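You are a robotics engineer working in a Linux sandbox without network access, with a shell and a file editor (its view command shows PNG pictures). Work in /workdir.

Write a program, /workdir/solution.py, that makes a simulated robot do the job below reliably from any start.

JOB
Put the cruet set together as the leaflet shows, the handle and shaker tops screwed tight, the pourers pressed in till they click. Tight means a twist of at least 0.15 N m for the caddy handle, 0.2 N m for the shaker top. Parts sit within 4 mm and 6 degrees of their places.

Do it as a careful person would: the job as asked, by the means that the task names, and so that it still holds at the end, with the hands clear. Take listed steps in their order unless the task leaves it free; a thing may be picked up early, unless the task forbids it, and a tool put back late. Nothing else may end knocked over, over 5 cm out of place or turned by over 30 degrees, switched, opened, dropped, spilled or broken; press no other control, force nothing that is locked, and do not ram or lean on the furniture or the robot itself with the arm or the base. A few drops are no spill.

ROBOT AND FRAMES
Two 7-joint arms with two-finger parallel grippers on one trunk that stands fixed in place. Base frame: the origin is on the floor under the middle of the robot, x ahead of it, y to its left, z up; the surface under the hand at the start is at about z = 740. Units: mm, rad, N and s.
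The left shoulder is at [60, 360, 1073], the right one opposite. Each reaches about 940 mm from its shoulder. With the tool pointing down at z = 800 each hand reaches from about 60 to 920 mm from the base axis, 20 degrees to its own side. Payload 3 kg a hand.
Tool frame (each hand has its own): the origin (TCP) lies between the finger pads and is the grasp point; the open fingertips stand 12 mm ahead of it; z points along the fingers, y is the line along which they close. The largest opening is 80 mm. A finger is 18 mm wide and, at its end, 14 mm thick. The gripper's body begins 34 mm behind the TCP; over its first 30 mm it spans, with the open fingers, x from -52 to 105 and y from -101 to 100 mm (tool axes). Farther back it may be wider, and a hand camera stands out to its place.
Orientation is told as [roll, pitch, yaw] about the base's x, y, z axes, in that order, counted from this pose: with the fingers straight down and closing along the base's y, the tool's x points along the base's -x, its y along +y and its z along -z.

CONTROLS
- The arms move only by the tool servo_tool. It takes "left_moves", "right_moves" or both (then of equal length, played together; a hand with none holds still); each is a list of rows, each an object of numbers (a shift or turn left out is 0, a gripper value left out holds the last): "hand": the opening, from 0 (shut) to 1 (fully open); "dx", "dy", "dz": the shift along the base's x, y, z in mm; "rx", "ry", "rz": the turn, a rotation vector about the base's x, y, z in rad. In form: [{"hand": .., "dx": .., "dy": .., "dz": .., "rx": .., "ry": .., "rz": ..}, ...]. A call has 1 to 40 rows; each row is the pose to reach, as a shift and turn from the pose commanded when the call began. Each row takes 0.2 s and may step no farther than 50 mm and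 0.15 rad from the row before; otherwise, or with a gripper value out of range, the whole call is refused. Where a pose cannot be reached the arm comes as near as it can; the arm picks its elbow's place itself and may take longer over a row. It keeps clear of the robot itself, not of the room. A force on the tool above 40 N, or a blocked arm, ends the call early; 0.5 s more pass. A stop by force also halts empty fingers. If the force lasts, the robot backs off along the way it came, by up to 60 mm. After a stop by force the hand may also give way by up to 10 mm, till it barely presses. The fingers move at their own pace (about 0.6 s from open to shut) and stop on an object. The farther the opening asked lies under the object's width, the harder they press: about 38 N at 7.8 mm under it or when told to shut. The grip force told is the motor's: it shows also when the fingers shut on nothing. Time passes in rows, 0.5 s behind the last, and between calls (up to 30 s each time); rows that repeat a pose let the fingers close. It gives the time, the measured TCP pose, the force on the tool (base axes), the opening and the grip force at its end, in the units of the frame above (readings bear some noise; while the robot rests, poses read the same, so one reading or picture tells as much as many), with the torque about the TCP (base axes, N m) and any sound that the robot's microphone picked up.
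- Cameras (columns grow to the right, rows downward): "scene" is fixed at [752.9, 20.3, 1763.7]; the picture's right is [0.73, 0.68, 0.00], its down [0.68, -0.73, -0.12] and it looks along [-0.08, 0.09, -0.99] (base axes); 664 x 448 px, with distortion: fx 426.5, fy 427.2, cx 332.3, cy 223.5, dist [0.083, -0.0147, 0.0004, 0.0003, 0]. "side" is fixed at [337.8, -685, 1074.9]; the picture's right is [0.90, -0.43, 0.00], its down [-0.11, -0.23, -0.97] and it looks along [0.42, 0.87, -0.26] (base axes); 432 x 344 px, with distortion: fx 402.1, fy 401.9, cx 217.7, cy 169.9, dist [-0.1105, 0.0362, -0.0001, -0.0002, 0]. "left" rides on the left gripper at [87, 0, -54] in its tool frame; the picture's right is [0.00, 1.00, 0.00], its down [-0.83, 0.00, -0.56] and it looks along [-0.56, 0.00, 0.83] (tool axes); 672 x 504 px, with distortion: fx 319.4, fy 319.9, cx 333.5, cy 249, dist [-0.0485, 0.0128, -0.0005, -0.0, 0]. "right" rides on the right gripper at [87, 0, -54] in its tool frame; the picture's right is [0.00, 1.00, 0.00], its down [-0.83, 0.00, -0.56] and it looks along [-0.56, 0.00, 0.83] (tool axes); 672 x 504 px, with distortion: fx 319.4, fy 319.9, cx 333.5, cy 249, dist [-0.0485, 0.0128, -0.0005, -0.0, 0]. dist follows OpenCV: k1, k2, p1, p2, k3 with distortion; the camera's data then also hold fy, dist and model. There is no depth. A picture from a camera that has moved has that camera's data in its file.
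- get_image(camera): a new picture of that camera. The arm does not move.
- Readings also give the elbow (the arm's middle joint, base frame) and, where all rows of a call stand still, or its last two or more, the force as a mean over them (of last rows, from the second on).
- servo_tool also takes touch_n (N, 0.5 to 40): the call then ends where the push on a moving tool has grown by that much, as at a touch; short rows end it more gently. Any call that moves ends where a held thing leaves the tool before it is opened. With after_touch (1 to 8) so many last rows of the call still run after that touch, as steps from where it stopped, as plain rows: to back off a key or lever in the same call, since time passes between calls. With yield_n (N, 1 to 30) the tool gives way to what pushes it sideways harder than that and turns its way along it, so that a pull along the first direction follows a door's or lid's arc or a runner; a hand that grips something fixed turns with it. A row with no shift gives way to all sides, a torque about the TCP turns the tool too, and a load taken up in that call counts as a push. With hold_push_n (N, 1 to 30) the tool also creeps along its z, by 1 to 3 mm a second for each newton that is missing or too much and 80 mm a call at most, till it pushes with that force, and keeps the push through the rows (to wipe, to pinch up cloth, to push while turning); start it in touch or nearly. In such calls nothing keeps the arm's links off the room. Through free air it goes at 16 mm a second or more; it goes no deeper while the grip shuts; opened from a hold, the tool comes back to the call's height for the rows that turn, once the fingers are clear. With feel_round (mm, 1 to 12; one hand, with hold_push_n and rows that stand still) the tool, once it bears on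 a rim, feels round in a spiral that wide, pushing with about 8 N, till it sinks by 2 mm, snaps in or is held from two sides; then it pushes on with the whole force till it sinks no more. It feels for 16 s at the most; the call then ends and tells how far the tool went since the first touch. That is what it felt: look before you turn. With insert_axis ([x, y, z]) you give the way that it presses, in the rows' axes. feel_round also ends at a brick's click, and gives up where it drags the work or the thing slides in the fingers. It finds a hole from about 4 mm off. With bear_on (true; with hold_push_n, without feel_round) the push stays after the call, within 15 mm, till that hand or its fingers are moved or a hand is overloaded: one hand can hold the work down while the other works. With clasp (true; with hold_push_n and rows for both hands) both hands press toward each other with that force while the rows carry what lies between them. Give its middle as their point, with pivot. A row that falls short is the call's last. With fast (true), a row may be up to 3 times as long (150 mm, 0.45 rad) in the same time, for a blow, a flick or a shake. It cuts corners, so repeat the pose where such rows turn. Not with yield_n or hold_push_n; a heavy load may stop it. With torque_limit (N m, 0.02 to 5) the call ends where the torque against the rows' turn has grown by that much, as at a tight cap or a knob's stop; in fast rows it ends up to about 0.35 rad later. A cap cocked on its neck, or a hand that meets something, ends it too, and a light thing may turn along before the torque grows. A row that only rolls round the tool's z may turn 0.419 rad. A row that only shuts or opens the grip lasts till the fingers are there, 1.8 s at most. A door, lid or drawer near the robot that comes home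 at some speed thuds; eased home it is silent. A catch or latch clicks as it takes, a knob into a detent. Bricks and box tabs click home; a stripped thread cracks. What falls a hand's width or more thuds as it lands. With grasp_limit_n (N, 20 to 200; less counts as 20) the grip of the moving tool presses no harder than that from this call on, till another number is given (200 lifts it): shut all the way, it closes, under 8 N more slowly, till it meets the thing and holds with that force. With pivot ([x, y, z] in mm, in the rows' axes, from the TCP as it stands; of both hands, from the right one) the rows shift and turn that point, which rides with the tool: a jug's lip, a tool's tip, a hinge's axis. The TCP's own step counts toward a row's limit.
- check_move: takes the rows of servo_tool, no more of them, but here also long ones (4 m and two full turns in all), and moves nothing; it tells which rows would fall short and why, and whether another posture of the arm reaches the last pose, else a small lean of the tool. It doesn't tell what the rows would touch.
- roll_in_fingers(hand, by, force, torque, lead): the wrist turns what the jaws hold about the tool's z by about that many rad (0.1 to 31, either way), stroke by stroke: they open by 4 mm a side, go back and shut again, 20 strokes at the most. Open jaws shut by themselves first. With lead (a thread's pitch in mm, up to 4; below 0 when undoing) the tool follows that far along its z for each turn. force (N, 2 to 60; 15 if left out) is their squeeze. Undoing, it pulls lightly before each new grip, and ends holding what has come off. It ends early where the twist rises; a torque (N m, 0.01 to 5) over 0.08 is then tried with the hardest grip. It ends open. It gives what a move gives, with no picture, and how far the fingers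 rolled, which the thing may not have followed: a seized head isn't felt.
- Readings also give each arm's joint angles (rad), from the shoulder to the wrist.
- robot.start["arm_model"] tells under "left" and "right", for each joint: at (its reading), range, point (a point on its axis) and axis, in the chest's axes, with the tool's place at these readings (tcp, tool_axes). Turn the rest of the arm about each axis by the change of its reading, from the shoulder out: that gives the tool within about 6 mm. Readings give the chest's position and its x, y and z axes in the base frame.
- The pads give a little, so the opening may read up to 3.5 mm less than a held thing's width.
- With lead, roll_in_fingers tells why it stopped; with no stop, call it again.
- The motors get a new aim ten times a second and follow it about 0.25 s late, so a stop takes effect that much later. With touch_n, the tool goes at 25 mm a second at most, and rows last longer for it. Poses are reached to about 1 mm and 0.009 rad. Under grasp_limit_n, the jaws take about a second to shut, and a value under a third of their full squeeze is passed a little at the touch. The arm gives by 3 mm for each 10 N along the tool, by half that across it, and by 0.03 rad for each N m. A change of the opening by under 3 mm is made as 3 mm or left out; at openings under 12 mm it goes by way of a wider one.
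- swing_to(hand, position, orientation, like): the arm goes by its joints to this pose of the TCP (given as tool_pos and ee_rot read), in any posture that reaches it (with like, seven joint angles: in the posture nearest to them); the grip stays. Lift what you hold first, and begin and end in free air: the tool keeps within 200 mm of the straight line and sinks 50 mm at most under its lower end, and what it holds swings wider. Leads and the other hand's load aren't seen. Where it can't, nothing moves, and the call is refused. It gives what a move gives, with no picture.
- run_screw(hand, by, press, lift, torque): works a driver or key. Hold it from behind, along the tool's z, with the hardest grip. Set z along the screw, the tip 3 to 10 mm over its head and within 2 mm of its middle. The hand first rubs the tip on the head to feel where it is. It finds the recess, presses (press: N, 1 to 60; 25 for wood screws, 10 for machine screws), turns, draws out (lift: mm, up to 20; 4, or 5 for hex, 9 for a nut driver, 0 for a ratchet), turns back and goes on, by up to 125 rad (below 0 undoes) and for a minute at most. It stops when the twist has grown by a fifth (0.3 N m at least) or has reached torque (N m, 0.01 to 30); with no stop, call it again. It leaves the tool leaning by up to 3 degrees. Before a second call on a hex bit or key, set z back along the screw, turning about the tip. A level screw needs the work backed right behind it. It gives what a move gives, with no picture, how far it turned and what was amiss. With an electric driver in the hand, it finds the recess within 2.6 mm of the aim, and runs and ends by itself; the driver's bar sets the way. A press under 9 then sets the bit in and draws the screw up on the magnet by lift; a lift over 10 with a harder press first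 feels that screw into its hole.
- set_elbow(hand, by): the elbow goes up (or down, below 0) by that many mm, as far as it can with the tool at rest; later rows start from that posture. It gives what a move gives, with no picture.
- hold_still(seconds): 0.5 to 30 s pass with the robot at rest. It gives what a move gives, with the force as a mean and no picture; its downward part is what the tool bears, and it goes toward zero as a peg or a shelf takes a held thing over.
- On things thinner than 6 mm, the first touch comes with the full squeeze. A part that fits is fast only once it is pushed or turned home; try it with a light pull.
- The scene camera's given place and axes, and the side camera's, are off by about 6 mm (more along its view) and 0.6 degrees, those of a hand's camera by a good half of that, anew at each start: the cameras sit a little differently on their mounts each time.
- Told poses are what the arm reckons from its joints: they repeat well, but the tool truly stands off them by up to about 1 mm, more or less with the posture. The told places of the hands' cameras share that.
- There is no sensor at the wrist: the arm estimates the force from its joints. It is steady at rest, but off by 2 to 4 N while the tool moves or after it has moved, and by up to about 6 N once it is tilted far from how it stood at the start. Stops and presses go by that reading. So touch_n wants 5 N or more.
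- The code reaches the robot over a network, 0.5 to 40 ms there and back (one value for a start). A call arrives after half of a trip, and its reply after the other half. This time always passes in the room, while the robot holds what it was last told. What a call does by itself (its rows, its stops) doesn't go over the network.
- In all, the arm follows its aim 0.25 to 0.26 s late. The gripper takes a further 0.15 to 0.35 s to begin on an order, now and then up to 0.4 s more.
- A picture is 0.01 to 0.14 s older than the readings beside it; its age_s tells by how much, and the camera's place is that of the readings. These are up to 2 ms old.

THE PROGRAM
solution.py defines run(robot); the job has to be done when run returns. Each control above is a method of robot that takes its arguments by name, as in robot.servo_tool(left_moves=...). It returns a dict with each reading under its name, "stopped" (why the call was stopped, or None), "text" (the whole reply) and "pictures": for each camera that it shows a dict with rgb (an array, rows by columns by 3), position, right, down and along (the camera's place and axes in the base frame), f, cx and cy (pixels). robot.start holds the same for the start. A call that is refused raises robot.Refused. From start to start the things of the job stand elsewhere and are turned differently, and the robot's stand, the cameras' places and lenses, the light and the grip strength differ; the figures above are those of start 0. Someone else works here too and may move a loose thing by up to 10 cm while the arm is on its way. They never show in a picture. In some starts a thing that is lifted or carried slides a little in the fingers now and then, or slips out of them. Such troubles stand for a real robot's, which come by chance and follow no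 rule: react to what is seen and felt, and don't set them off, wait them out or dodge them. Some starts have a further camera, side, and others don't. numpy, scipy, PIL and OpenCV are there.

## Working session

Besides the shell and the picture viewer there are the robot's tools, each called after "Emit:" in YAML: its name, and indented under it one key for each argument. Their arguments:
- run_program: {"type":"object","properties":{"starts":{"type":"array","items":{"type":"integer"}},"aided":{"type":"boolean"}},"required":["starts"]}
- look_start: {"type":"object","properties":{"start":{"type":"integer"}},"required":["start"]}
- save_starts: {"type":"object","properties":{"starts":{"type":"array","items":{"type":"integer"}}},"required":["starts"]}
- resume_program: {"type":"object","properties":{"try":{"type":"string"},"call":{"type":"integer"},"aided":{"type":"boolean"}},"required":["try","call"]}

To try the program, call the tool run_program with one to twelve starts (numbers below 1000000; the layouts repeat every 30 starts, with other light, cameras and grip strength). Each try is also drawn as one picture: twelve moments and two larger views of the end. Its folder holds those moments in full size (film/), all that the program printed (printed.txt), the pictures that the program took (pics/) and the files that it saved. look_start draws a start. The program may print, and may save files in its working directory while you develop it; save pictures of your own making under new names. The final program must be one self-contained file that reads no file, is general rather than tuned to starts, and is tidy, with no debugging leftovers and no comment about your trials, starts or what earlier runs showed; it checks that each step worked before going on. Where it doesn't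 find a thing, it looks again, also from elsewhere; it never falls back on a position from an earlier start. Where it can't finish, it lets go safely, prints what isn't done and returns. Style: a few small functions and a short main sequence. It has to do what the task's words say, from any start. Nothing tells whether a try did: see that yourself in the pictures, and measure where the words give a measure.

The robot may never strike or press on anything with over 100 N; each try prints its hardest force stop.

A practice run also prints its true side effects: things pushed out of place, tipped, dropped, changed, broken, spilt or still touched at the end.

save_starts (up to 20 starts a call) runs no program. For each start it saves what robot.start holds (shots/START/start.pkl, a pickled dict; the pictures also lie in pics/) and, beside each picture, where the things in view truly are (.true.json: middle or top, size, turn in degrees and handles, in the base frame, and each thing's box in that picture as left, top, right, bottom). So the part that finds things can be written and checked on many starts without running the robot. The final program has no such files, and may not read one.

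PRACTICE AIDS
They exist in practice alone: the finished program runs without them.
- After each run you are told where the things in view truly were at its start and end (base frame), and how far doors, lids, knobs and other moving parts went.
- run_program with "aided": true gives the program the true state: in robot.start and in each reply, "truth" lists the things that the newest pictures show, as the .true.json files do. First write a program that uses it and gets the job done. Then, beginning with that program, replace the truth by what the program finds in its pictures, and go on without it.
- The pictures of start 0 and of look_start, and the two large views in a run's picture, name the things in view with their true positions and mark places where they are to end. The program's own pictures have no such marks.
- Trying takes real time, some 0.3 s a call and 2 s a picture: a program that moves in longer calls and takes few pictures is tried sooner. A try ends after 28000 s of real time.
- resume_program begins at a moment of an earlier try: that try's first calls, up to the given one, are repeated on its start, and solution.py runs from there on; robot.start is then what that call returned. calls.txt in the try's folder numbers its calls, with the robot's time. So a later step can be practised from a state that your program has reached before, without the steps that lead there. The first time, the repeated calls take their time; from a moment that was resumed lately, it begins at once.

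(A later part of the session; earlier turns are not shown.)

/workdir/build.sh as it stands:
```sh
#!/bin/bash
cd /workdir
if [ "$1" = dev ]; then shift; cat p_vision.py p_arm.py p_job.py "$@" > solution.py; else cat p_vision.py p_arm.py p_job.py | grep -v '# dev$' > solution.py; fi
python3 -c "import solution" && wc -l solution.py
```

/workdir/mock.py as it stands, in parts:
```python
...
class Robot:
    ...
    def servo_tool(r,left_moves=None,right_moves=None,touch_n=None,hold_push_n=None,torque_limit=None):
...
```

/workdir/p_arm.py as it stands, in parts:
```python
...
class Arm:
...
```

View /workdir/runs/021_start9/film.png

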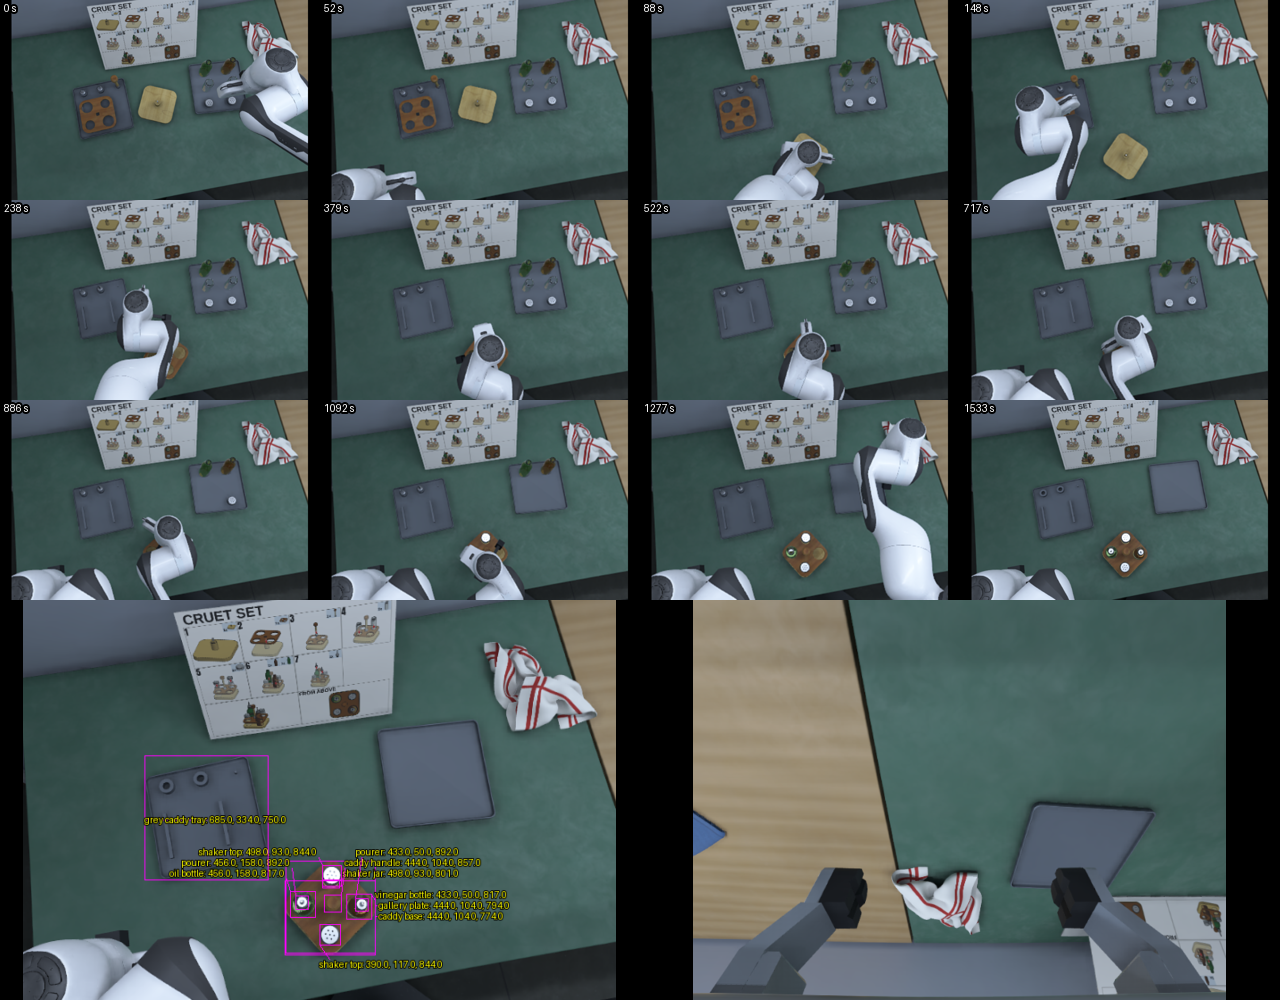

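```bash
cd /workdir && awk '/DROP/{f=1} f' runs/021_start16/log.txt | grep -v "pic \|search\|^left\|^chest\|^right" | cut -c1-200 | head -64; echo; echo "##### 17"; awk '/DROP/{f=1} f' runs/021_start17/log.txt | grep -v "pic \|search\|^left\|^chest\|^right" | cut -c1-200 | head -22
```

```text
DROP handle [653.2  128.8  874.4   -0.    -0.06   1.2 ]
TROUBLE the handle slipped in the fingers
===== handle 244.9
 caddy 0.82 [492.89  53.71 789.71] [  0.17  -0.57 -45.07]
   seat handle 0.02 [0.71 0.74 6.69] [  0.44  -0.07 -45.07] False False
     T gallery plate err [-0.11 -0.29  0.  ] true [493.0, 54.0, 794.0] yaw -45.0 tilt 0
     T handle err [-49.46 -17.77  96.1 ] true [703.0, 146.0, 758.0] yaw 138.0 tilt 83
 sighted handle 130 0.59 [659.97 105.09 751.92] [0.73 0.68 0.1 ]
     T handle err [-0.25 -0.74  0.04] true [703.0, 146.0, 758.0] yaw 138.0 tilt 83
   measure handle 0.61 [659.79 104.91 751.42] [-0.18 -0.18 -0.51] [-0.68  0.62  0.6 ]
     T handle err [-0.79 -0.41 -1.41] true [703.0, 146.0, 758.0] yaw 138.0 tilt 83
   measure handle 0.56 [659.97 105.   750.94] [ 0.18  0.09 -0.48] [ 1.4  -1.91  0.04]
     T handle err [-0.85 -0.45  0.51] true [703.0, 146.0, 758.0] yaw 138.0 tilt 83
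   measure handle 0.58 [659.82 105.13 751.05] [-0.16  0.12  0.11] [-0.73 -0.52 -0.13]
     T handle err [-0.98 -0.32  0.49] true [703.0, 146.0, 758.0] yaw 138.0 tilt 83
 grasp handle 280.5 [736.4  177.5  761.6    0.01   0.01   0.75] 28.3 43.1
 carry handle 280.5 [789 789 789 789 789 789 789 789 789 789 789 789 789] [493.2  330.36   0.     0.01   0.01   1.38]
   stop 303.2 [493.8  330.5  760.5    0.01   0.01   1.38] [-1.4  1.3  0.9] stopped in row 17 (left hand): the force on the tool changed by as much as was asked; the commanded pose now lies on the row'
 sighted handle 70 0.6 [467.1  230.5  750.78] [0.16 0.99 0.03]
     T handle err [ 0.29 -0.25 -0.42] true [476.0, 289.0, 753.0] yaw 172.0 tilt 87
   measure handle 0.59 [468.27 230.38 750.46] [ 1.17 -0.12 -0.32] [-0.28  0.04  0.32]
     T handle err [ 1.14 -0.31 -1.03] true [476.0, 289.0, 753.0] yaw 172.0 tilt 87
   measure handle 0.66 [467.53 230.69 750.13] [-0.74  0.31 -0.33] [ 1.19 -0.1   0.23]
     T handle err [ 0.16 -0.01 -0.13] true [476.0, 289.0, 753.0] yaw 172.0 tilt 87
   measure handle 0.64 [467.5  230.62 750.35] [-0.04 -0.06  0.22] [-0.1  -0.51 -0.06]
     T handle err [ 0.17 -0.08  0.07] true [476.0, 289.0, 753.0] yaw 172.0 tilt 87
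 grasp handle 331.6 [484.2  334.9  758.    -0.     0.7    1.41] 27.7 42.9
 carry handle 331.6 [786 812 835 854 867 874 874] [484.24 281.57   0.     0.01  -0.83   1.39]
TROUBLE row 1 steps farther than a row can; nothing moved
 carry handle 340.2 [864] [488.62 306.78   0.     0.01  -0.26   1.4 ]
===== handle 345.3
 caddy 0.8 [492.7   53.63 789.99] [  0.16  -0.66 -45.07]
   seat handle 0.03 [1.3  0.02 6.57] [  0.85  -1.14 -45.07] False False
     T gallery plate err [-0.3  -0.37  0.  ] true [493.0, 54.0, 794.0] yaw -45.0 tilt 0
     T handle err [  1.51 -45.6   79.6 ] true [482.0, 330.0, 753.0] yaw 169.0 tilt 87
 sighted handle 130 0.59 [472.62 271.4  751.42] [0.18 0.98 0.  ]
     T handle err [ 1.03 -0.52 -1.51] true [482.0, 330.0, 753.0] yaw 169.0 tilt 87
   measure handle 0.62 [472.89 271.12 750.48] [ 0.27 -0.28 -0.94] [-0.47  0.09  1.2 ]
     T handle err [ 0.08 -0.6  -2.94] true [482.0, 330.0, 753.0] yaw 169.0 tilt 87
   measure handle 0.55 [472.92 271.22 751.49] [0.03 0.09 1.  ] [ 1.88 -0.16 -0.03]
     T handle err [ 0.15 -0.53  0.  ] true [482.0, 330.0, 753.0] yaw 169.0 tilt 87
   measure handle 0.6 [472.7  271.26 750.83] [-0.22  0.04 -0.66] [ 0.88 -0.81 -0.04]
     T handle err [-0.05 -0.52  0.38] true [482.0, 330.0, 753.0] yaw 169.0 tilt 87
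 grasp handle 380.6 [491.3  375.4  752.3    0.     0.     1.39] 28.3 42.8
 carry handle 380.6 [780 780 780] [494.07 330.19   0.     0.     0.     1.37]
 sighted handle 70 0.6 [471.52 226.23 751.59] [ 0.23  0.97 -0.01]
     T handle err [ 0.89 -0.31 -1.71] true [484.0, 284.0, 753.0] yaw 167.0 tilt 87
   measure handle 0.63 [472.84 226.24 751.27] [ 1.32  0.02 -0.32] [ 0.01 -0.02  1.52]
     T handle err [ 0.67  0.04 -2.01] true [484.0, 284.0, 753.0] yaw 167.0 tilt 87
   measure handle 0.65 [472.57 226.55 750.24] [-0.26  0.31 -1.03] [ 2.82 -0.72  0.31]
     T handle err [ 0.09  0.36 -0.05] true [484.0, 284.0, 753.0] yaw 167.0 tilt 87
   measure handle 0.65 [472.57 226.46 750.14] [-0.01 -0.09 -0.1 ] [ 0.35 -0.14 -0.04]
     T handle err [0.11 0.24 0.23] true [484.0, 284.0, 753.0] yaw 167.0 tilt 87
 grasp handle 416.4 [497.1  330.5  755.3   -0.01   0.7    1.34] 28.3 42.7
 carry handle 416.4 [784 810 833 852 866 874 875] [487.16 284.34   0.     0.04  -0.81   1.36]
TROUBLE row 1 steps farther than a row can; nothing moved
 carry handle 428.2 [866] [491.82 307.29   0.     0.03  -0.3    1.35]
===== handle 433.1
 caddy 0.8 [492.83  53.74 789.74] [  0.07  -0.59 -45.12]
   seat handle 0.04 [2.01 1.04 5.14] [  1.15  -0.87 -45.12] False False
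     T gallery plate err [-0.17 -0.26  0.  ] true [493.0, 54.0, 794.0] yaw -45.0 tilt 0
     T handle err [ -7.1  -41.83  81.15] true [491.0, 326.0, 753.0] yaw 165.0 tilt 87
 sighted handle 130 0.58 [477.12 268.73 751.51] [0.25 0.97 0.  ]
     T handle err [ 0.58 -0.07 -1.2 ] true [491.0, 326.0, 753.0] yaw 165.0 tilt 87

##### 17
DROP gallery plate [611.2  266.7  780.3   -0.     0.     0.87]
TROUBLE the gallery plate slipped in the fingers
===== gallery plate 197.9
 caddy 0.9 [470.74  57.33 740.  ] [  0.     0.   -45.35]
   seat gallery plate 0.11 [ 0.12  0.29 -3.4 ] [ -0.11   0.85 -45.94] False False
     T base err [-0.26  0.33  0.  ] true [471.0, 57.0, 774.0] yaw 45.0 tilt 0
     T gallery plate err [-0.06  0.5  55.85] true [611.0, 266.0, 759.0] yaw -175.0 tilt 1
 sighted gallery plate 130 0.91 [611.22 266.22 755.12] [ 0.   -0.01  1.  ]
     T gallery plate err [0.23 0.16 0.12] true [611.0, 266.0, 759.0] yaw -175.0 tilt 1
   measure gallery plate 0.92 [611.47 266.17 755.07] [ 0.24 -0.05 -0.06] [0.13 0.11 0.01]
     T gallery plate err [0.48 0.1  0.07] true [611.0, 266.0, 759.0] yaw -175.0 tilt 1
   measure gallery plate 0.71 [611.43 266.12 755.49] [-0.04 -0.05  0.42] [-0.08 -0.03 -0.03]
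     T gallery plate err [0.44 0.06 0.49] true [611.0, 266.0, 759.0] yaw -175.0 tilt 1
   stop 231.1 [612.1  265.8  765.5    0.01  -0.01   0.86] [-0.7  2.2  2.6] stopped in row 2 (left hand): the force on the tool changed by as much as was asked; the commanded pose now lies on the row's
   miss [612.1  265.8  765.5    0.01  -0.01   0.86] [611.43 266.04 760.49   0.01  -0.01   0.86] he tool's z of: [5.411, -0.524]
stopped in row 2 (left hand): the force on the tool changed by as much as was asked; the commanded pose now lies on the row's line, as far along as the tool got
TROUBLE the left hand met something
===== gallery plate 233.6
 caddy 0.89 [470.8   57.44 740.  ] [  0.     0.   -45.42]
   seat gallery plate 0.11 [ 0.64  0.38 -4.13] [ -0.24   0.91 -45.78] False False
     T base err [-0.2   0.44  0.  ] true [471.0, 57.0, 774.0] yaw 45.0 tilt 0
     T gallery plate err [0.44 0.06 0.49] true [611.0, 266.0, 759.0] yaw -175.0 tilt 1
```

```bash
cd /workdir && cat > e12.py <<'EOF'

def run(robot):
    arm = Arm(robot, 'left')
    rows = [{"rz": -float(a)} for a in [0] * 4 + list(np.linspace(0, .5, 5)[1:])]
    r = robot.servo_tool(left_moves=rows, hold_push_n=9, torque_limit=.35)
    print(r['text'])
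    r = robot.servo_tool(left_moves=rows[3:], hold_push_n=9, torque_limit=.35)
    print(r['text'][:400])
    r = robot.servo_tool(left_moves=rows, hold_push_n=9, torque_limit=.35)
    print(r['text'][:400])
EOF
./build.sh dev hooks.py e12.py
```

```text
990 solution.py
```

Emit:
resume_program:
  try: "runs/021_start9"
  call: 205
  aided: true

```text
start 9: the program ran to its end; ended at 327 s after 3 calls; force stops 0; side effects: cruet handle is still touched; picture: runs/022_start9/film.png
truly, at the start (base frame, mm): caddy base middle [657.0, 97.0, 774.0], turned 156.0 degrees; gallery plate middle [659.0, 357.0, 759.0], turned -87.0 degrees; oil bottle middle [767.0, -137.0, 806.0], turned 86.0 degrees; vinegar bottle middle [760.0, -236.0, 806.0], turned 86.0 degrees; shaker jar middle [692.0, -131.0, 790.0], turned 86.0 degrees; shaker jar middle [685.0, -231.0, 790.0], turned 86.0 degrees; caddy handle middle [771.0, 256.0, 804.0], turned 93.0 degrees; pourer middle [764.0, 408.0, 775.0], turned 93.0 degrees; pourer middle [768.0, 333.0, 775.0], turned 93.0 degrees; shaker top middle [621.0, -126.0, 754.0], turned 86.0 degrees; shaker top middle [614.0, -226.0, 754.0], turned 86.0 degrees; grey bottle tray middle [691.0, -181.0, 747.0], turned -94.0 degrees; tea towel middle [840.0, -449.0, 763.0], its own corners [[973.0, -362.0, 762.0], [956.0, -446.0, 741.0], [743.0, -486.0, 741.0], [863.0, -422.0, 785.0]], 24% lying open
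truly, at the end (base frame, mm): caddy base middle [436.0, 102.0, 774.0], turned 132.0 degrees; gallery plate middle [437.0, 102.0, 794.0], turned -48.0 degrees; oil bottle middle [767.0, -137.0, 806.0], turned 86.0 degrees; vinegar bottle middle [760.0, -236.0, 806.0], turned 86.0 degrees; shaker jar middle [692.0, -131.0, 790.0], turned 86.0 degrees; shaker jar middle [685.0, -231.0, 790.0], turned 86.0 degrees; caddy handle middle [436.0, 102.0, 861.0], turned -149.0 degrees; pourer middle [764.0, 408.0, 775.0], turned 93.0 degrees; pourer middle [768.0, 333.0, 775.0], turned 93.0 degrees; shaker top middle [621.0, -126.0, 754.0], turned 86.0 degrees; shaker top middle [614.0, -226.0, 754.0], turned 86.0 degrees; grey caddy tray middle [685.0, 334.0, 750.0], turned -87.0 degrees; grey bottle tray middle [691.0, -181.0, 747.0], turned -94.0 degrees
time: 325.7
left_tool_pos: [435.9, 102.4, 906.1]
left_ee_rot: [0.002, 0.003, 1.501]
left_ft_force: [-2.0, -3.5, 3.4]
left_moment: [0.31, -0.1, -0.08]
left_gripper_width: 28.5
left_finger_force: 29.7
left_joint angles: [1.197, 0.017, -0.595, 2.543, 0.024, 0.585, 2.082]
left_elbow: [129.8, 308.2, 1387.9]
left hand out of reach, approached as far as the arm can: row 1 (row 1: joint 7 at its end (1 is at the shoulder); short by 0.0 mm and 0.0 rad)
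right_tool_pos: [400.2, -419.8, 1050.3]
right_ee_rot: [0.005, -0.002, 0.0]
right_ft_force: [0.2, -3.3, 0.5]
right_moment: [0.27, 0.0, -0.03]
right_gripper_width: 80.0
right_finger_force: 0.1
right_joint angles: [-0.845, -0.757, 0.625, 2.693, 0.464, 1.147, -0.565]
right_elbow: [-15.9, -201.8, 1349.0]
left joints allow a turn about the tool's z of: [5.585, 0.0]
chest position: [-0.0, -0.1, 1073.1]
chest axes: [[1.0, 0.0, 0.0], [0.0, 1.0, 0.0], [0.0, 0.0, 1.0]]
time: 326.4
left_tool_pos: [435.9, 102.4, 906.1]
left_ee_rot: [0.002, 0.003, 1.501]
left_ft_force: [-1.9, -3.3, 3.4]
left_moment: [0.32, -0.11, -0.08]
left_gripper_width: 28.5
left_finger_force: 30.0
left_joint angles: [1.197, 0.017, -0.595, 2.543, 0.024, 0.585, 2.084]
left_elbow: [129.8, 308.2, 1387.9]
left hand out of reach, approached as far as the arm can: row 1 (row 1: joint 7 at its end (1 i
time: 327.1
left_tool_pos: [435.9, 102.4, 906.1]
left_ee_rot: [0.002, 0.003, 1.501]
left_ft_force: [-2.0, -3.5, 3.4]
left_moment: [0.33, -0.09, -0.08]
left_gripper_width: 28.5
left_finger_force: 30.0
left_joint angles: [1.197, 0.017, -0.595, 2.543, 0.024, 0.585, 2.084]
left_elbow: [129.8, 308.2, 1387.9]
left hand out of reach, approached as far as the arm can: row 1 (row 1: joint 7 at its end (1 i
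```

```bash
cd /workdir; ls; wc -l p_vision.py p_arm.py p_job.py; cat build.sh; cat p_vision.py
```

```text
build.sh
data.py
devlib.py
drops.py
e1.py
e10.py
e11.py
e12.py
e2.py
e3.py
e4.py
e5.py
e6.py
e7.py
e8.py
e9.py
fitdim.py
hooks.py
log.txt
mk.sh
mkdrops.py
mock.py
mont.py
mounts.pkl
old_vision.py
p_arm.py
p_job.py
p_job_partial.py
p_vision.py
pics
rl.py
runs
shots
solution.py
start0
stop_early.py
t1.py
t10.py
t11.py
t12.py
t13.py
t14.py
t2.py
t3.py
t4.py
t5.py
t6.py
t7.py
t8.py
t9.py
t_list.py
tools.py
v
  269 p_vision.py
  197 p_arm.py
  480 p_job.py
  946 total
#!/bin/bash
cd /workdir
if [ "$1" = dev ]; then shift; cat p_vision.py p_arm.py p_job.py "$@" > solution.py; else cat p_vision.py p_arm.py p_job.py | grep -v '# dev$' > solution.py; fi
python3 -c "import solution" && wc -l solution.py
"""Assembles the cruet set: base, gallery plate, handle, jars, shaker tops, bottles, pourers.

Lengths are in mm and angles in rad. A part's place is the middle of its foot. A hand's pose is
[x, y, z, roll, pitch, yaw]; with all angles at zero the fingers point down and the camera is at the back.
"""
from contextlib import suppress
from dataclasses import dataclass

import cv2
import numpy as np
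from scipy.spatial.distance import cdist
from scipy.spatial.transform import Rotation as Rot

UP = np.array([0.0, 0.0, 1.0])
TABLE = 740.0
np.set_printoptions(precision=2, suppress=True, linewidth=200, legacy="1.25")  # dev
log = lambda *a, f=open("log.txt", "w", buffering=1): print(*a, file=f)  # dev


def heading(angle):
    return np.array([np.cos(angle), np.sin(angle), 0.0])


def azimuth(vector):
    return np.arctan2(vector[1], vector[0])


def span(vector):
    return np.hypot(vector[0], vector[1])


def wrap(angle, period=2 * np.pi):
    return (angle + period / 2) % period - period / 2


def spin(yaw, pitch=0.0):
    return Rot.from_euler("ZY", [yaw, pitch])


# ---------------------------------------------------------------- shapes

def solid(profile, half=0.0, at=(0.0, 0.0), spacing=3.0):
    """Edge points of a (radius, height) profile swept round an axis, or round a square of that half width.

    A row holds the place, the edge's direction, the normals of its two faces, and 1 for a crease.
    """
    profile = np.array(profile, float)
    steps = np.diff(profile, axis=0)
    faces = steps[:, ::-1] * [1, -1] / np.hypot(*steps.T)[:, None]
    centre, rows = np.array([*at, 0.0]), []

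    def normal(face, angle):
        return face[0] * heading(angle) + face[1] * UP

    for (r, z), below, above in zip(profile[1:-1], faces, faces[1:]):
        count = max(3, round(r * np.pi / 2 / spacing))
        for side in np.arange(4) * np.pi / 2:
            out, along = heading(side), heading(side + np.pi / 2)
            rim = [(half * out + s * along, side) for s in np.arange(spacing / 2 - half, half, spacing)]
            rim += [(half * (out + along), side + (k + 0.5) / count * np.pi / 2) for k in range(count)]
            rows += [[*(centre + p + r * heading(a) + z * UP), *heading(a + np.pi / 2),
                      *normal(below, a), *normal(above, a), below @ above < 0.86] for p, a in rim]
    for start, step, face in zip(profile, steps, faces):
        count = round(abs(step[1]) / spacing) if face[0] > 0 and not half else 0
        for r, z in (start + step * (k + 0.5) / count for k in range(count)):
            rows += [[*(centre + r * heading(a) + z * UP), *normal(step / np.hypot(*step), a),
                      *normal(face, a - np.pi / 24), *normal(face, a + np.pi / 24), 0]
                     for a in np.arange(24) * np.pi / 12]
    return np.array(rows)


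def bore(radius, height, at):
    return solid([(radius + 5, height), (radius, height), (radius, 0), (radius + 5, 0)], at=at, spacing=4)


@dataclass(eq=False)
class Kind:
    """What is known of one sort of part."""
    edges: np.ndarray
    floor: float                # height of its foot as it is laid out
    grip: float                 # height over the foot at which it is taken
    width: float                # the opening when it is held there
    entry: float = 0.0          # how far its foot sinks from the rim of its seat to where it rests
    proud: float = 0.0          # how far it sinks from there as it is fastened
    waist: float = 0.0          # where along it it is taken when it lies
    seen: float = 0.36          # the agreement with a picture from which it counts as found
    tint: tuple = (-1, 1, -1)   # least and most red over green, least green over blue
    period: float = 0.0         # the turn after which it looks the same; 0 if it is round
    profile: np.ndarray = None

    def __post_init__(self):
        self.height, self.girth = self.edges[:, 2].max(), span(self.edges.T).max()
        filled = np.vstack([self.edges[:, :3] * (k, k, 1) for k in np.linspace(1, 0, 8)])
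        self.bulk = filled[np.unique(np.round(filled / 8), axis=0, return_index=True)[1]]


def turned(profile, mouth, **facts):
    top = profile[-1][1]
    edges = solid([(0, 0), *profile, (mouth, top)] + [(mouth, top - 1)] * (mouth > 0))
    return Kind(edges, profile=np.array(profile, float), **facts)


BASE = Kind(np.vstack([solid([(0, 0), (30, 0), (30, 16), (0, 16)], half=45, spacing=4),
                       solid([(12, 16), (12, 50), (0, 50)], spacing=6), solid([(3, 58), (3, 68), (0, 68)], spacing=5)]),
            floor=TABLE, grip=46, width=23.5, seen=0.6, tint=(-0.01, 0.09, 0.07), period=np.pi / 2)
PLATE = Kind(np.vstack([solid([(0, 0), (28.7, 0), (28.7, 7.4), (0, 7.4)], half=43.3, spacing=4),
                        bore(24.2, 7, (-39, 39)), bore(24.2, 7, (39, -39)), bore(20, 7, (39, 39)), bore(20, 7, (-39, -39))]),
             floor=755, grip=5, width=65, entry=8, seen=0.55, tint=(0.06, 1, 0.06), period=np.pi)
HANDLE = turned([(10.5, 0), (10.5, 13), (6, 20), (6, 95), (14.5, 99), (14.5, 113), (10, 118)], 0,
                floor=745, grip=106.5, width=28.8, entry=4, proud=6, waist=106, tint=(0, 1, 0.05))
JAR = turned([(16, 0), (19, 3), (19, 74.5), (15, 78.5), (15, 90)], 13, floor=745, grip=75, width=37.3, entry=42, waist=66)
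TOP = turned([(19, 0), (19, 14.8), (16.1, 18)], 1.4, floor=745, grip=15, width=37, entry=7, proud=4, waist=15, seen=0.5)
OIL, VINEGAR = (turned([(21, 0), (23, 2), (23, 85), (18.5, 94), (11.5, 105.5), (11.5, 122)], 8,
                       floor=745, grip=118, width=22.5, entry=42, waist=80, seen=0.42, tint=tint)
                for tint in ((-1, -0.05, 0.1), (0, 1, 0.08)))
POURER = turned([(6.5, 0), (8, 14), (11.5, 14), (11.5, 23), (9, 25), (4.5, 25), (2.5, 56)], 1.6,
                floor=747, grip=28, width=21.6, entry=12.6, proud=1.4, waist=27, seen=0.32)


# ---------------------------------------------------------------- seeing

class View:
    """One picture, with the camera's place corrected by the mount's measured shift and turn."""

    def __init__(self, data, mount=np.zeros(6)):
        self.data, self.mount = data, np.array(mount, float)
        self.axes = np.array([data["right"], data["down"], data["along"]], float)
        self.eye = data["position"] + self.mount[:3] @ self.axes
        self.rgb = cv2.GaussianBlur(data["rgb"].astype(np.float32), (0, 0), 0.7)
        self.rgb *= 100 / np.median(self.rgb.max(axis=2))
        gx, gy = (cv2.Sobel(self.rgb, cv2.CV_32F, *d, scale=1 / 8) for d in ((1, 0), (0, 1)))
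        xx, yy, xy = (cv2.GaussianBlur(g.sum(2), (0, 0), 0.9) for g in (gx * gx, gy * gy, gx * gy))
        strength = xx + yy + 3 * np.median(xx + yy) + 1.5
        self.grain = np.dstack([xx - yy, 2 * xy]) / strength[..., None]

    def project(self, points, mount=None):
        mount = self.mount if mount is None else mount
        axes = Rot.from_rotvec(mount[3:]).as_matrix() @ self.axes
        q = (points - (self.data["position"] + mount[:3] @ self.axes)) @ axes.T
        depth = np.maximum(q[..., 2], 1.0)
        x, y = np.clip(q[..., 0] / depth, -2, 2), np.clip(q[..., 1] / depth, -2, 2)
        k1, k2, p1, p2, k3 = self.data.get("dist", np.zeros(5))
        r = x * x + y * y
        scale = 1 + r * (k1 + r * (k2 + r * k3))
        u = x * scale + 2 * p1 * x * y + p2 * (r + 2 * x * x)
        v = y * scale + 2 * p2 * x * y + p1 * (r + 2 * y * y)
        return np.stack([self.data["f"] * u + self.data["cx"],
                         self.data.get("fy", self.data["f"]) * v + self.data["cy"]], -1)

    def outline(self, kind, place, turn):
        """The part's edge points that the camera sees, with their unit normals in the picture."""
        eye = turn.inv().apply(self.eye - place)
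        first, second = (((eye - kind.edges[:, :3]) * kind.edges[:, k:k + 3]).sum(1) > 0 for k in (6, 9))
        seen = kind.edges[(first != second) | (first & (kind.edges[:, 12] > 0))]
        if kind.profile is not None:
            rays = seen[:, :3] + np.geomspace(0.01, 0.4, 16)[:, None, None] * (eye - seen[:, :3])
            girth = np.interp(rays[..., 2], kind.profile[:, 1], kind.profile[:, 0], 0, 0)
            seen = seen[(np.hypot(rays[..., 0], rays[..., 1]) > girth - 0.7).all(0)]
        points = place + turn.apply(seen[:, :3])
        along = self.project(points + 0.1 * turn.apply(seen[:, 3:6])) - self.project(points)
        return seen[:, :3], along[:, ::-1] * [1, -1] / (np.hypot(*along.T)[:, None] + 1e-12)


def sample(image, pixels):
    return cv2.remap(image, pixels.astype(np.float32), None, cv2.INTER_LINEAR, borderMode=cv2.BORDER_CONSTANT)


def agreement(view, kind, places, turn, grain=None, most=1000):
    """How well the picture's edges run along the part's outline, at each of some neighbouring places."""
    points, normals = view.outline(kind, places.mean(0), turn)
    some = np.linspace(0, len(points) - 1, min(most, len(points))).astype(int)
    found = sample(view.grain if grain is None else grain, view.project(places[:, None] + turn.apply(points[some])))
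    nx, ny = normals[some].T
    return (found[..., 0] * (nx * nx - ny * ny) + found[..., 1] * 2 * nx * ny).mean(1)


def match(views, kind, place, turn):
    return np.mean([agreement(view, kind, place[None], turn)[0] for view in views])


def nearest_edges(view, pixels, normals, reach):
    """For each point the distance along its normal to the best edge within reach, and that edge's weight."""
    steps = np.arange(-reach - 1, reach + 1.01, 0.5)
    colours = sample(view.rgb, pixels[:, None] + steps[None, :, None] * normals[:, None])
    slope = np.linalg.norm(colours[:, 2:] - colours[:, :-2], axis=2)
    peak = (slope[:, 1:-1] >= slope[:, :-2]) & (slope[:, 1:-1] > slope[:, 2:])
    merit = peak * slope[:, 1:-1] * np.exp(-(steps[2:-2] / reach) ** 2)
    rows, best = np.arange(len(pixels)), merit.argmax(1)
    left, mid, right = (slope[rows, best + k] for k in range(3))
    offset = steps[best + 2] + 0.25 * (right - left) / np.maximum(2 * mid - left - right, 1e-6)
    inside = (colours.sum(2) > 0).all(1) & (merit.max(1) > 0)
    return np.where(inside, offset, 0), inside * mid ** 2 / (mid ** 2 + 30)


def refine(views, kind, place, turn, freedom, reaches=(4, 2, 2), axes=Rot.identity(), mount_freedom=(0,) * 6):
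    """Fits the part's outline to the pictures' edges; returns its place and turn, and the change of the mount.

    A freedom tells how far each shift along the axes, and each turn about them, may well be off.
    """
    scale = np.array([*freedom, *mount_freedom], float)
    free = np.eye(12)[scale > 0] * scale
    x = np.zeros(len(free))

    def state(x):
        change = x @ free
        return place + axes.apply(change[:3]), Rot.from_rotvec(axes.apply(change[3:6])) * turn, change[6:]

    def pixels(view, points, x):
        p, r, mount = state(x)
        return view.project(p + r.apply(points), view.mount + mount)

    for reach in reaches:
        slopes, gaps, weights = [], [], []
        for view in views:
            points, normals = view.outline(kind, *state(x)[:2])
            now = pixels(view, points, x)
            gap, weight = nearest_edges(view, now, normals, reach)
            slopes.append(np.array([((pixels(view, points, x + d) - now) * normals).sum(1) / 1e-3
                                    for d in 1e-3 * np.eye(len(x))]).T)
            gaps.append(gap)
            weights.append(weight)
        slopes, gaps, weights = np.vstack(slopes), np.hstack(gaps), np.hstack(weights)
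        step = np.zeros(len(x))
        for spread in np.geomspace(reach, max(0.4, reach / 5), 8):
            w = weights / (1 + ((gaps - slopes @ step) / spread) ** 2) ** 2
            step = np.linalg.solve(slopes.T @ (w[:, None] * slopes) + np.eye(len(x)), slopes.T @ (w * gaps) - x)
        x = x + step
    return state(x)


def tinted(view, kind, places, turn):
    """Whether the picture has the part's colour where the part would be, at each place."""
    probes = ([28 * heading(a) + 10 * UP for a in np.arange(4) * np.pi / 2] if kind.period
              else np.outer([0.4, 0.6, 0.7, 0.9], kind.height * UP))
    colour = np.median(sample(view.rgb, view.project(places[:, None] + turn.apply(probes))), axis=1)
    red, green, blue = colour.T / np.maximum(colour.sum(1), 1)
    return (kind.tint[0] < red - green) & (red - green < kind.tint[1]) & (green - blue > kind.tint[2]) & (green > 0)


def leeway(kind, turn):
    """How far a resting part may be off in a fit; one that stands on its foot keeps to its floor."""
    if kind is PLATE or turn.apply(UP)[2] < 0.7:
        return 3, 3, 2, 0.04, 0.04, 0.1
    return 3, 3, 0, 0, 0, 0.1 * bool(kind.period)


def search(views, kind, centre, radius, turns, taken=(), step=3.0):
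    """The best match (agreement, place, turn) of a part whose foot is level with the centre, off the taken places."""
    grains = [cv2.GaussianBlur(v.grain, (0, 0), 0.4 * step * v.data["f"] / np.linalg.norm(v.eye - centre)) for v in views]
    side = np.arange(-7.5, 8) * step
    tile = np.array([(x, y, 0) for x in side for y in side])
    ticks = np.arange(-np.ceil(radius / 16 / step), np.ceil(radius / 16 / step) + 1) * 16 * step
    rough = []
    for middles in (centre + tile + (x, y, 0) for x in ticks for y in ticks):
        free = span((middles - centre).T) <= radius
        for place in taken:
            free &= span((middles - place).T) > 22
        for turn in turns if free.any() else ():
            places = middles[free] - turn.apply(kind.height / 2 * UP) * [1, 1, 0]
            places = places[np.any([tinted(view, kind, places, turn) for view in views], axis=0)]
            if len(places):
                scores = sum(agreement(view, kind, places, turn, grain, most=90) for view, grain in zip(views, grains))
                rough.append((scores.max(), places[scores.argmax()], turn))
    found = [(0.0, centre, turns[0])]
    for _, place, turn in sorted(rough, key=lambda m: -m[0])[:8]:
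        place, turn, _ = refine(views, kind, place, turn, leeway(kind, turn), (6, 3, 2, 2))
        found.append((match(views, kind, place, turn), place, turn))
    log("   search", [(round(m[0], 2), *m[1].round()) for m in sorted(found, key=lambda m: -m[0])[:4]])  # dev
    return max(found, key=lambda m: m[0])
```

```bash
cd /workdir; cat p_arm.py
```

```text
# ---------------------------------------------------------------- moving

ALOFT = 933.0       # what is higher than this clears every part
SKIM = 768.0        # what is higher than this clears the trays


class Trouble(Exception):
    """A step did not go as it should."""


@dataclass(eq=False)
class Part:
    name: str
    kind: Kind
    host: "Part" = None         # the part that it goes on
    offset: tuple = (0, 0, 0)   # its place on the host
    place: np.ndarray = None
    turn: Rot = Rot.identity()
    handled: bool = False       # it has left the place where it was laid out
    seated: bool = False
    wound: float = 0.0          # how far it has been turned on its thread
    fast: bool = False

    @property
    def seat(self):
        return self.host.place + self.host.turn.apply(self.offset)

    @property
    def rest(self):
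        """Its seat, or just over it as long as it is not fastened."""
        return self.seat + self.kind.proud * (not self.fast) * UP

    @property
    def axis(self):
        return self.turn.apply(UP)

    @property
    def middle(self):
        return self.place + self.axis * self.kind.height / 2

    @property
    def lying(self):
        return self.axis[2] < 0.7


def turn_of(pose):
    return Rot.from_euler("xyz", pose[3:])


def hand_points(opening):
    """Points that fill the hand's body, its front box, its camera and its fingers, in the hand's axes."""
    boxes = [(-20, 20, -101, 101, 34, 64), (30, 52, -20, 20, 45, 83), (-110, -72, -20, 20, 48, 85)]
    boxes += [(-9, 9, side * opening / 2, side * (opening / 2 + thick), low, high)
              for side in (-1, 1) for thick, low, high in ((14, -12, 8), (28, 8, 34))]
    grids = (np.meshgrid(*(np.linspace(a, b, int(abs(b - a) / 11) + 2) for a, b in zip(box[::2], box[1::2]))) for box in boxes)
    return np.vstack([np.reshape(grid, (3, -1)).T for grid in grids])


def level(pose, height):
    return np.array([*pose[:2], height, *pose[3:]])


def lowest(pose, points=hand_points(0)):
    return pose[2] + turn_of(pose).apply(points)[:, 2].min()


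def aloft(pose):
    """The pose raised, if need be, till the empty hand clears every part."""
    return level(pose, pose[2] + max(ALOFT - lowest(pose), 0))


def gaps(points, pose, parts):
    """From each of the hand's points to each point of the parts nearby: how far aside it is, and how far above."""
    near = [p for p in parts if span(p.middle - pose[:3]) < 230]
    cloud = np.vstack([np.zeros((1, 3))] + [p.place + p.turn.apply(p.kind.bulk) for p in near])
    points = pose[:3] + turn_of(pose).apply(points)
    return cdist(points[:, :2], cloud[:, :2]), points[:, 2:] - cloud[:, 2]


def subdivide(poses, step):
    """The straight way from the first pose through the others, in steps of one row."""
    path = []
    for a, b in zip(poses, poses[1:]):
        count = int(np.ceil(max(np.linalg.norm((b - a)[:3]) / step, np.linalg.norm((b - a)[3:]) / 0.13) - 1e-6))
        path += [a + (b - a) * (k + 1) / count for k in range(count)]
    return path


class Arm:
    def __init__(self, robot, name):
        self.robot, self.name, self.reply = robot, name, robot.start
        self.side = 1 if name == "left" else -1
        self.shoulder = np.array([60.0, 360.0 * self.side, 1073.0])
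        self.mount = np.zeros(6)
        self.load = None        # the held part
        self.hold = None        # its place and turn in the hand's axes
        self.width = 0.0        # the opening at which it was taken
        self.spare = None       # a free spot of the table on this arm's side

    def read(self, what):
        return np.array(self.reply[f"{self.name}_{what}"])

    def posed(self, place, turn):
        """The pose, with its yaw counted within the range of this arm's wrist."""
        roll, pitch, yaw = turn.as_euler("xyz")
        middle = 0.0 if self.side > 0 else 1.4
        return np.array([*place, roll, pitch, middle + wrap(yaw - middle)])

    @property
    def pose(self):
        return self.posed(self.read("tool_pos"), Rot.from_euler("xyz", self.read("ee_rot")))

    def over(self, point, yaw):
        """The pose with the fingers down at a point; they lean outward where the arm would fall short."""
        return self.posed(point, spin(yaw, -np.clip((span(point - self.shoulder) - 770) / 200, 0, 0.6)))

    def bringing(self, place, turn):
        """The pose that brings the held part to this place and turn."""
        hand = turn * self.hold[1].inv()
        return self.posed(place - hand.apply(self.hold[0]), hand)

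    def can_twist_to(self, pose):
        return -3.4 < azimuth(pose[:3] - self.shoulder) - pose[5] < 1.85

    def servo(self, rows, **options):
        self.reply = self.robot.servo_tool(**{f"{self.name}_moves": rows}, **options)
        if self.reply["stopped"] or "heard" in self.reply["text"]:  # dev
            log("   stop", self.reply["time"], self.pose, self.read("ft_force"), self.reply["stopped"], [l for l in self.reply["text"].split("\n") if "heard" in l])  # dev
        if self.load:
            pose, part = self.pose, self.load
            part.place, part.turn = pose[:3] + turn_of(pose).apply(self.hold[0]), turn_of(pose) * self.hold[1]
            if abs(self.read("gripper_width") - self.width) > 3:
                part.place = part.place - (part.kind.height - part.kind.grip + 12) * UP
                self.take(part if self.read("gripper_width") > 3 else None)
                raise Trouble(f"the {part.name} slipped in the fingers")
        return self.reply["stopped"]

    def play(self, poses, **options):
        """Runs through the poses, one to a row; returns why the call was stopped, if it was."""
        now = self.pose
        changes = ([*(pose - now)[:3], *(turn_of(pose) * turn_of(now).inv()).as_rotvec()] for pose in poses)
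        return self.servo([dict(zip(("dx", "dy", "dz", "rx", "ry", "rz"), map(float, c))) for c in changes], **options)

    def move(self, *poses, step=40.0, **options):
        path = subdivide([self.pose, *poses], step)
        while path:
            turns = np.cumsum([0] + [np.linalg.norm((b - a)[3:]) for a, b in zip(path, path[1:])])
            count = min(39, np.searchsorted(turns, 2.9))
            rows, path = path[:count], path[count:]
            stopped = self.play(rows + rows[-1:], **options)
            miss = np.abs(self.pose - rows[-1])
            if miss[:3].max() > 4 or miss[3:].max() > 0.08:
                log("   miss", self.pose, rows[-1], self.reply["text"][-300:])  # dev
                raise Trouble(f"the {self.name} hand " + ("met something" if stopped else "fell short"))

    def travel(self, pose):
        """Takes the empty hand to a pose by way of the free air over the parts."""
        self.move(aloft(self.pose), aloft(pose), pose)

    def sink(self, depth, force, step=2.0):
        """Goes straight down till the push has grown by the force; tells whether it has."""
        count = min(int(np.ceil(depth / step)), 38)
        return bool(self.servo([{"dz": -depth * min(k / count, 1)} for k in range(1, count + 3)], touch_n=force))

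    def grip(self, opening):
        if opening:
            self.load = None
        self.servo([{"hand": min(opening / 80, 1.0)}])

    def take(self, part):
        """Notes how the part sits in the hand."""
        back = turn_of(self.pose).inv()
        self.load, self.width = part, self.read("gripper_width")
        self.hold = part and (back.apply(part.place - self.pose[:3]), back * part.turn)

    def park(self):
        rest = self.over(np.array([400.0, 420.0 * self.side, 1050.0]), 0)
        if np.abs(self.pose - rest).max() > 5:
            self.travel(rest)

    def look(self):
        """A picture from the hand's camera, whose place is reckoned from the TCP so that the two agree."""
        reply = self.robot.get_image(camera=self.name)
        data = reply["pictures"][self.name]
        position = self.pose[:3] - np.dot([42.0, 93.5], [data["down"], data["along"]])
        note(self, reply)  # dev
        return View({**data, "position": position}, self.mount)

    def look_at(self, centre, back, swing, height):
        """A picture taken short of a place, swung round it from the side of the shoulder."""
        yaw = azimuth(centre - self.shoulder) + swing
        self.travel(self.over(np.array([*(centre - back * heading(yaw))[:2], height]), yaw))
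        if self.read("gripper_width") < 75:
            self.grip(80)
        return self.look()
```

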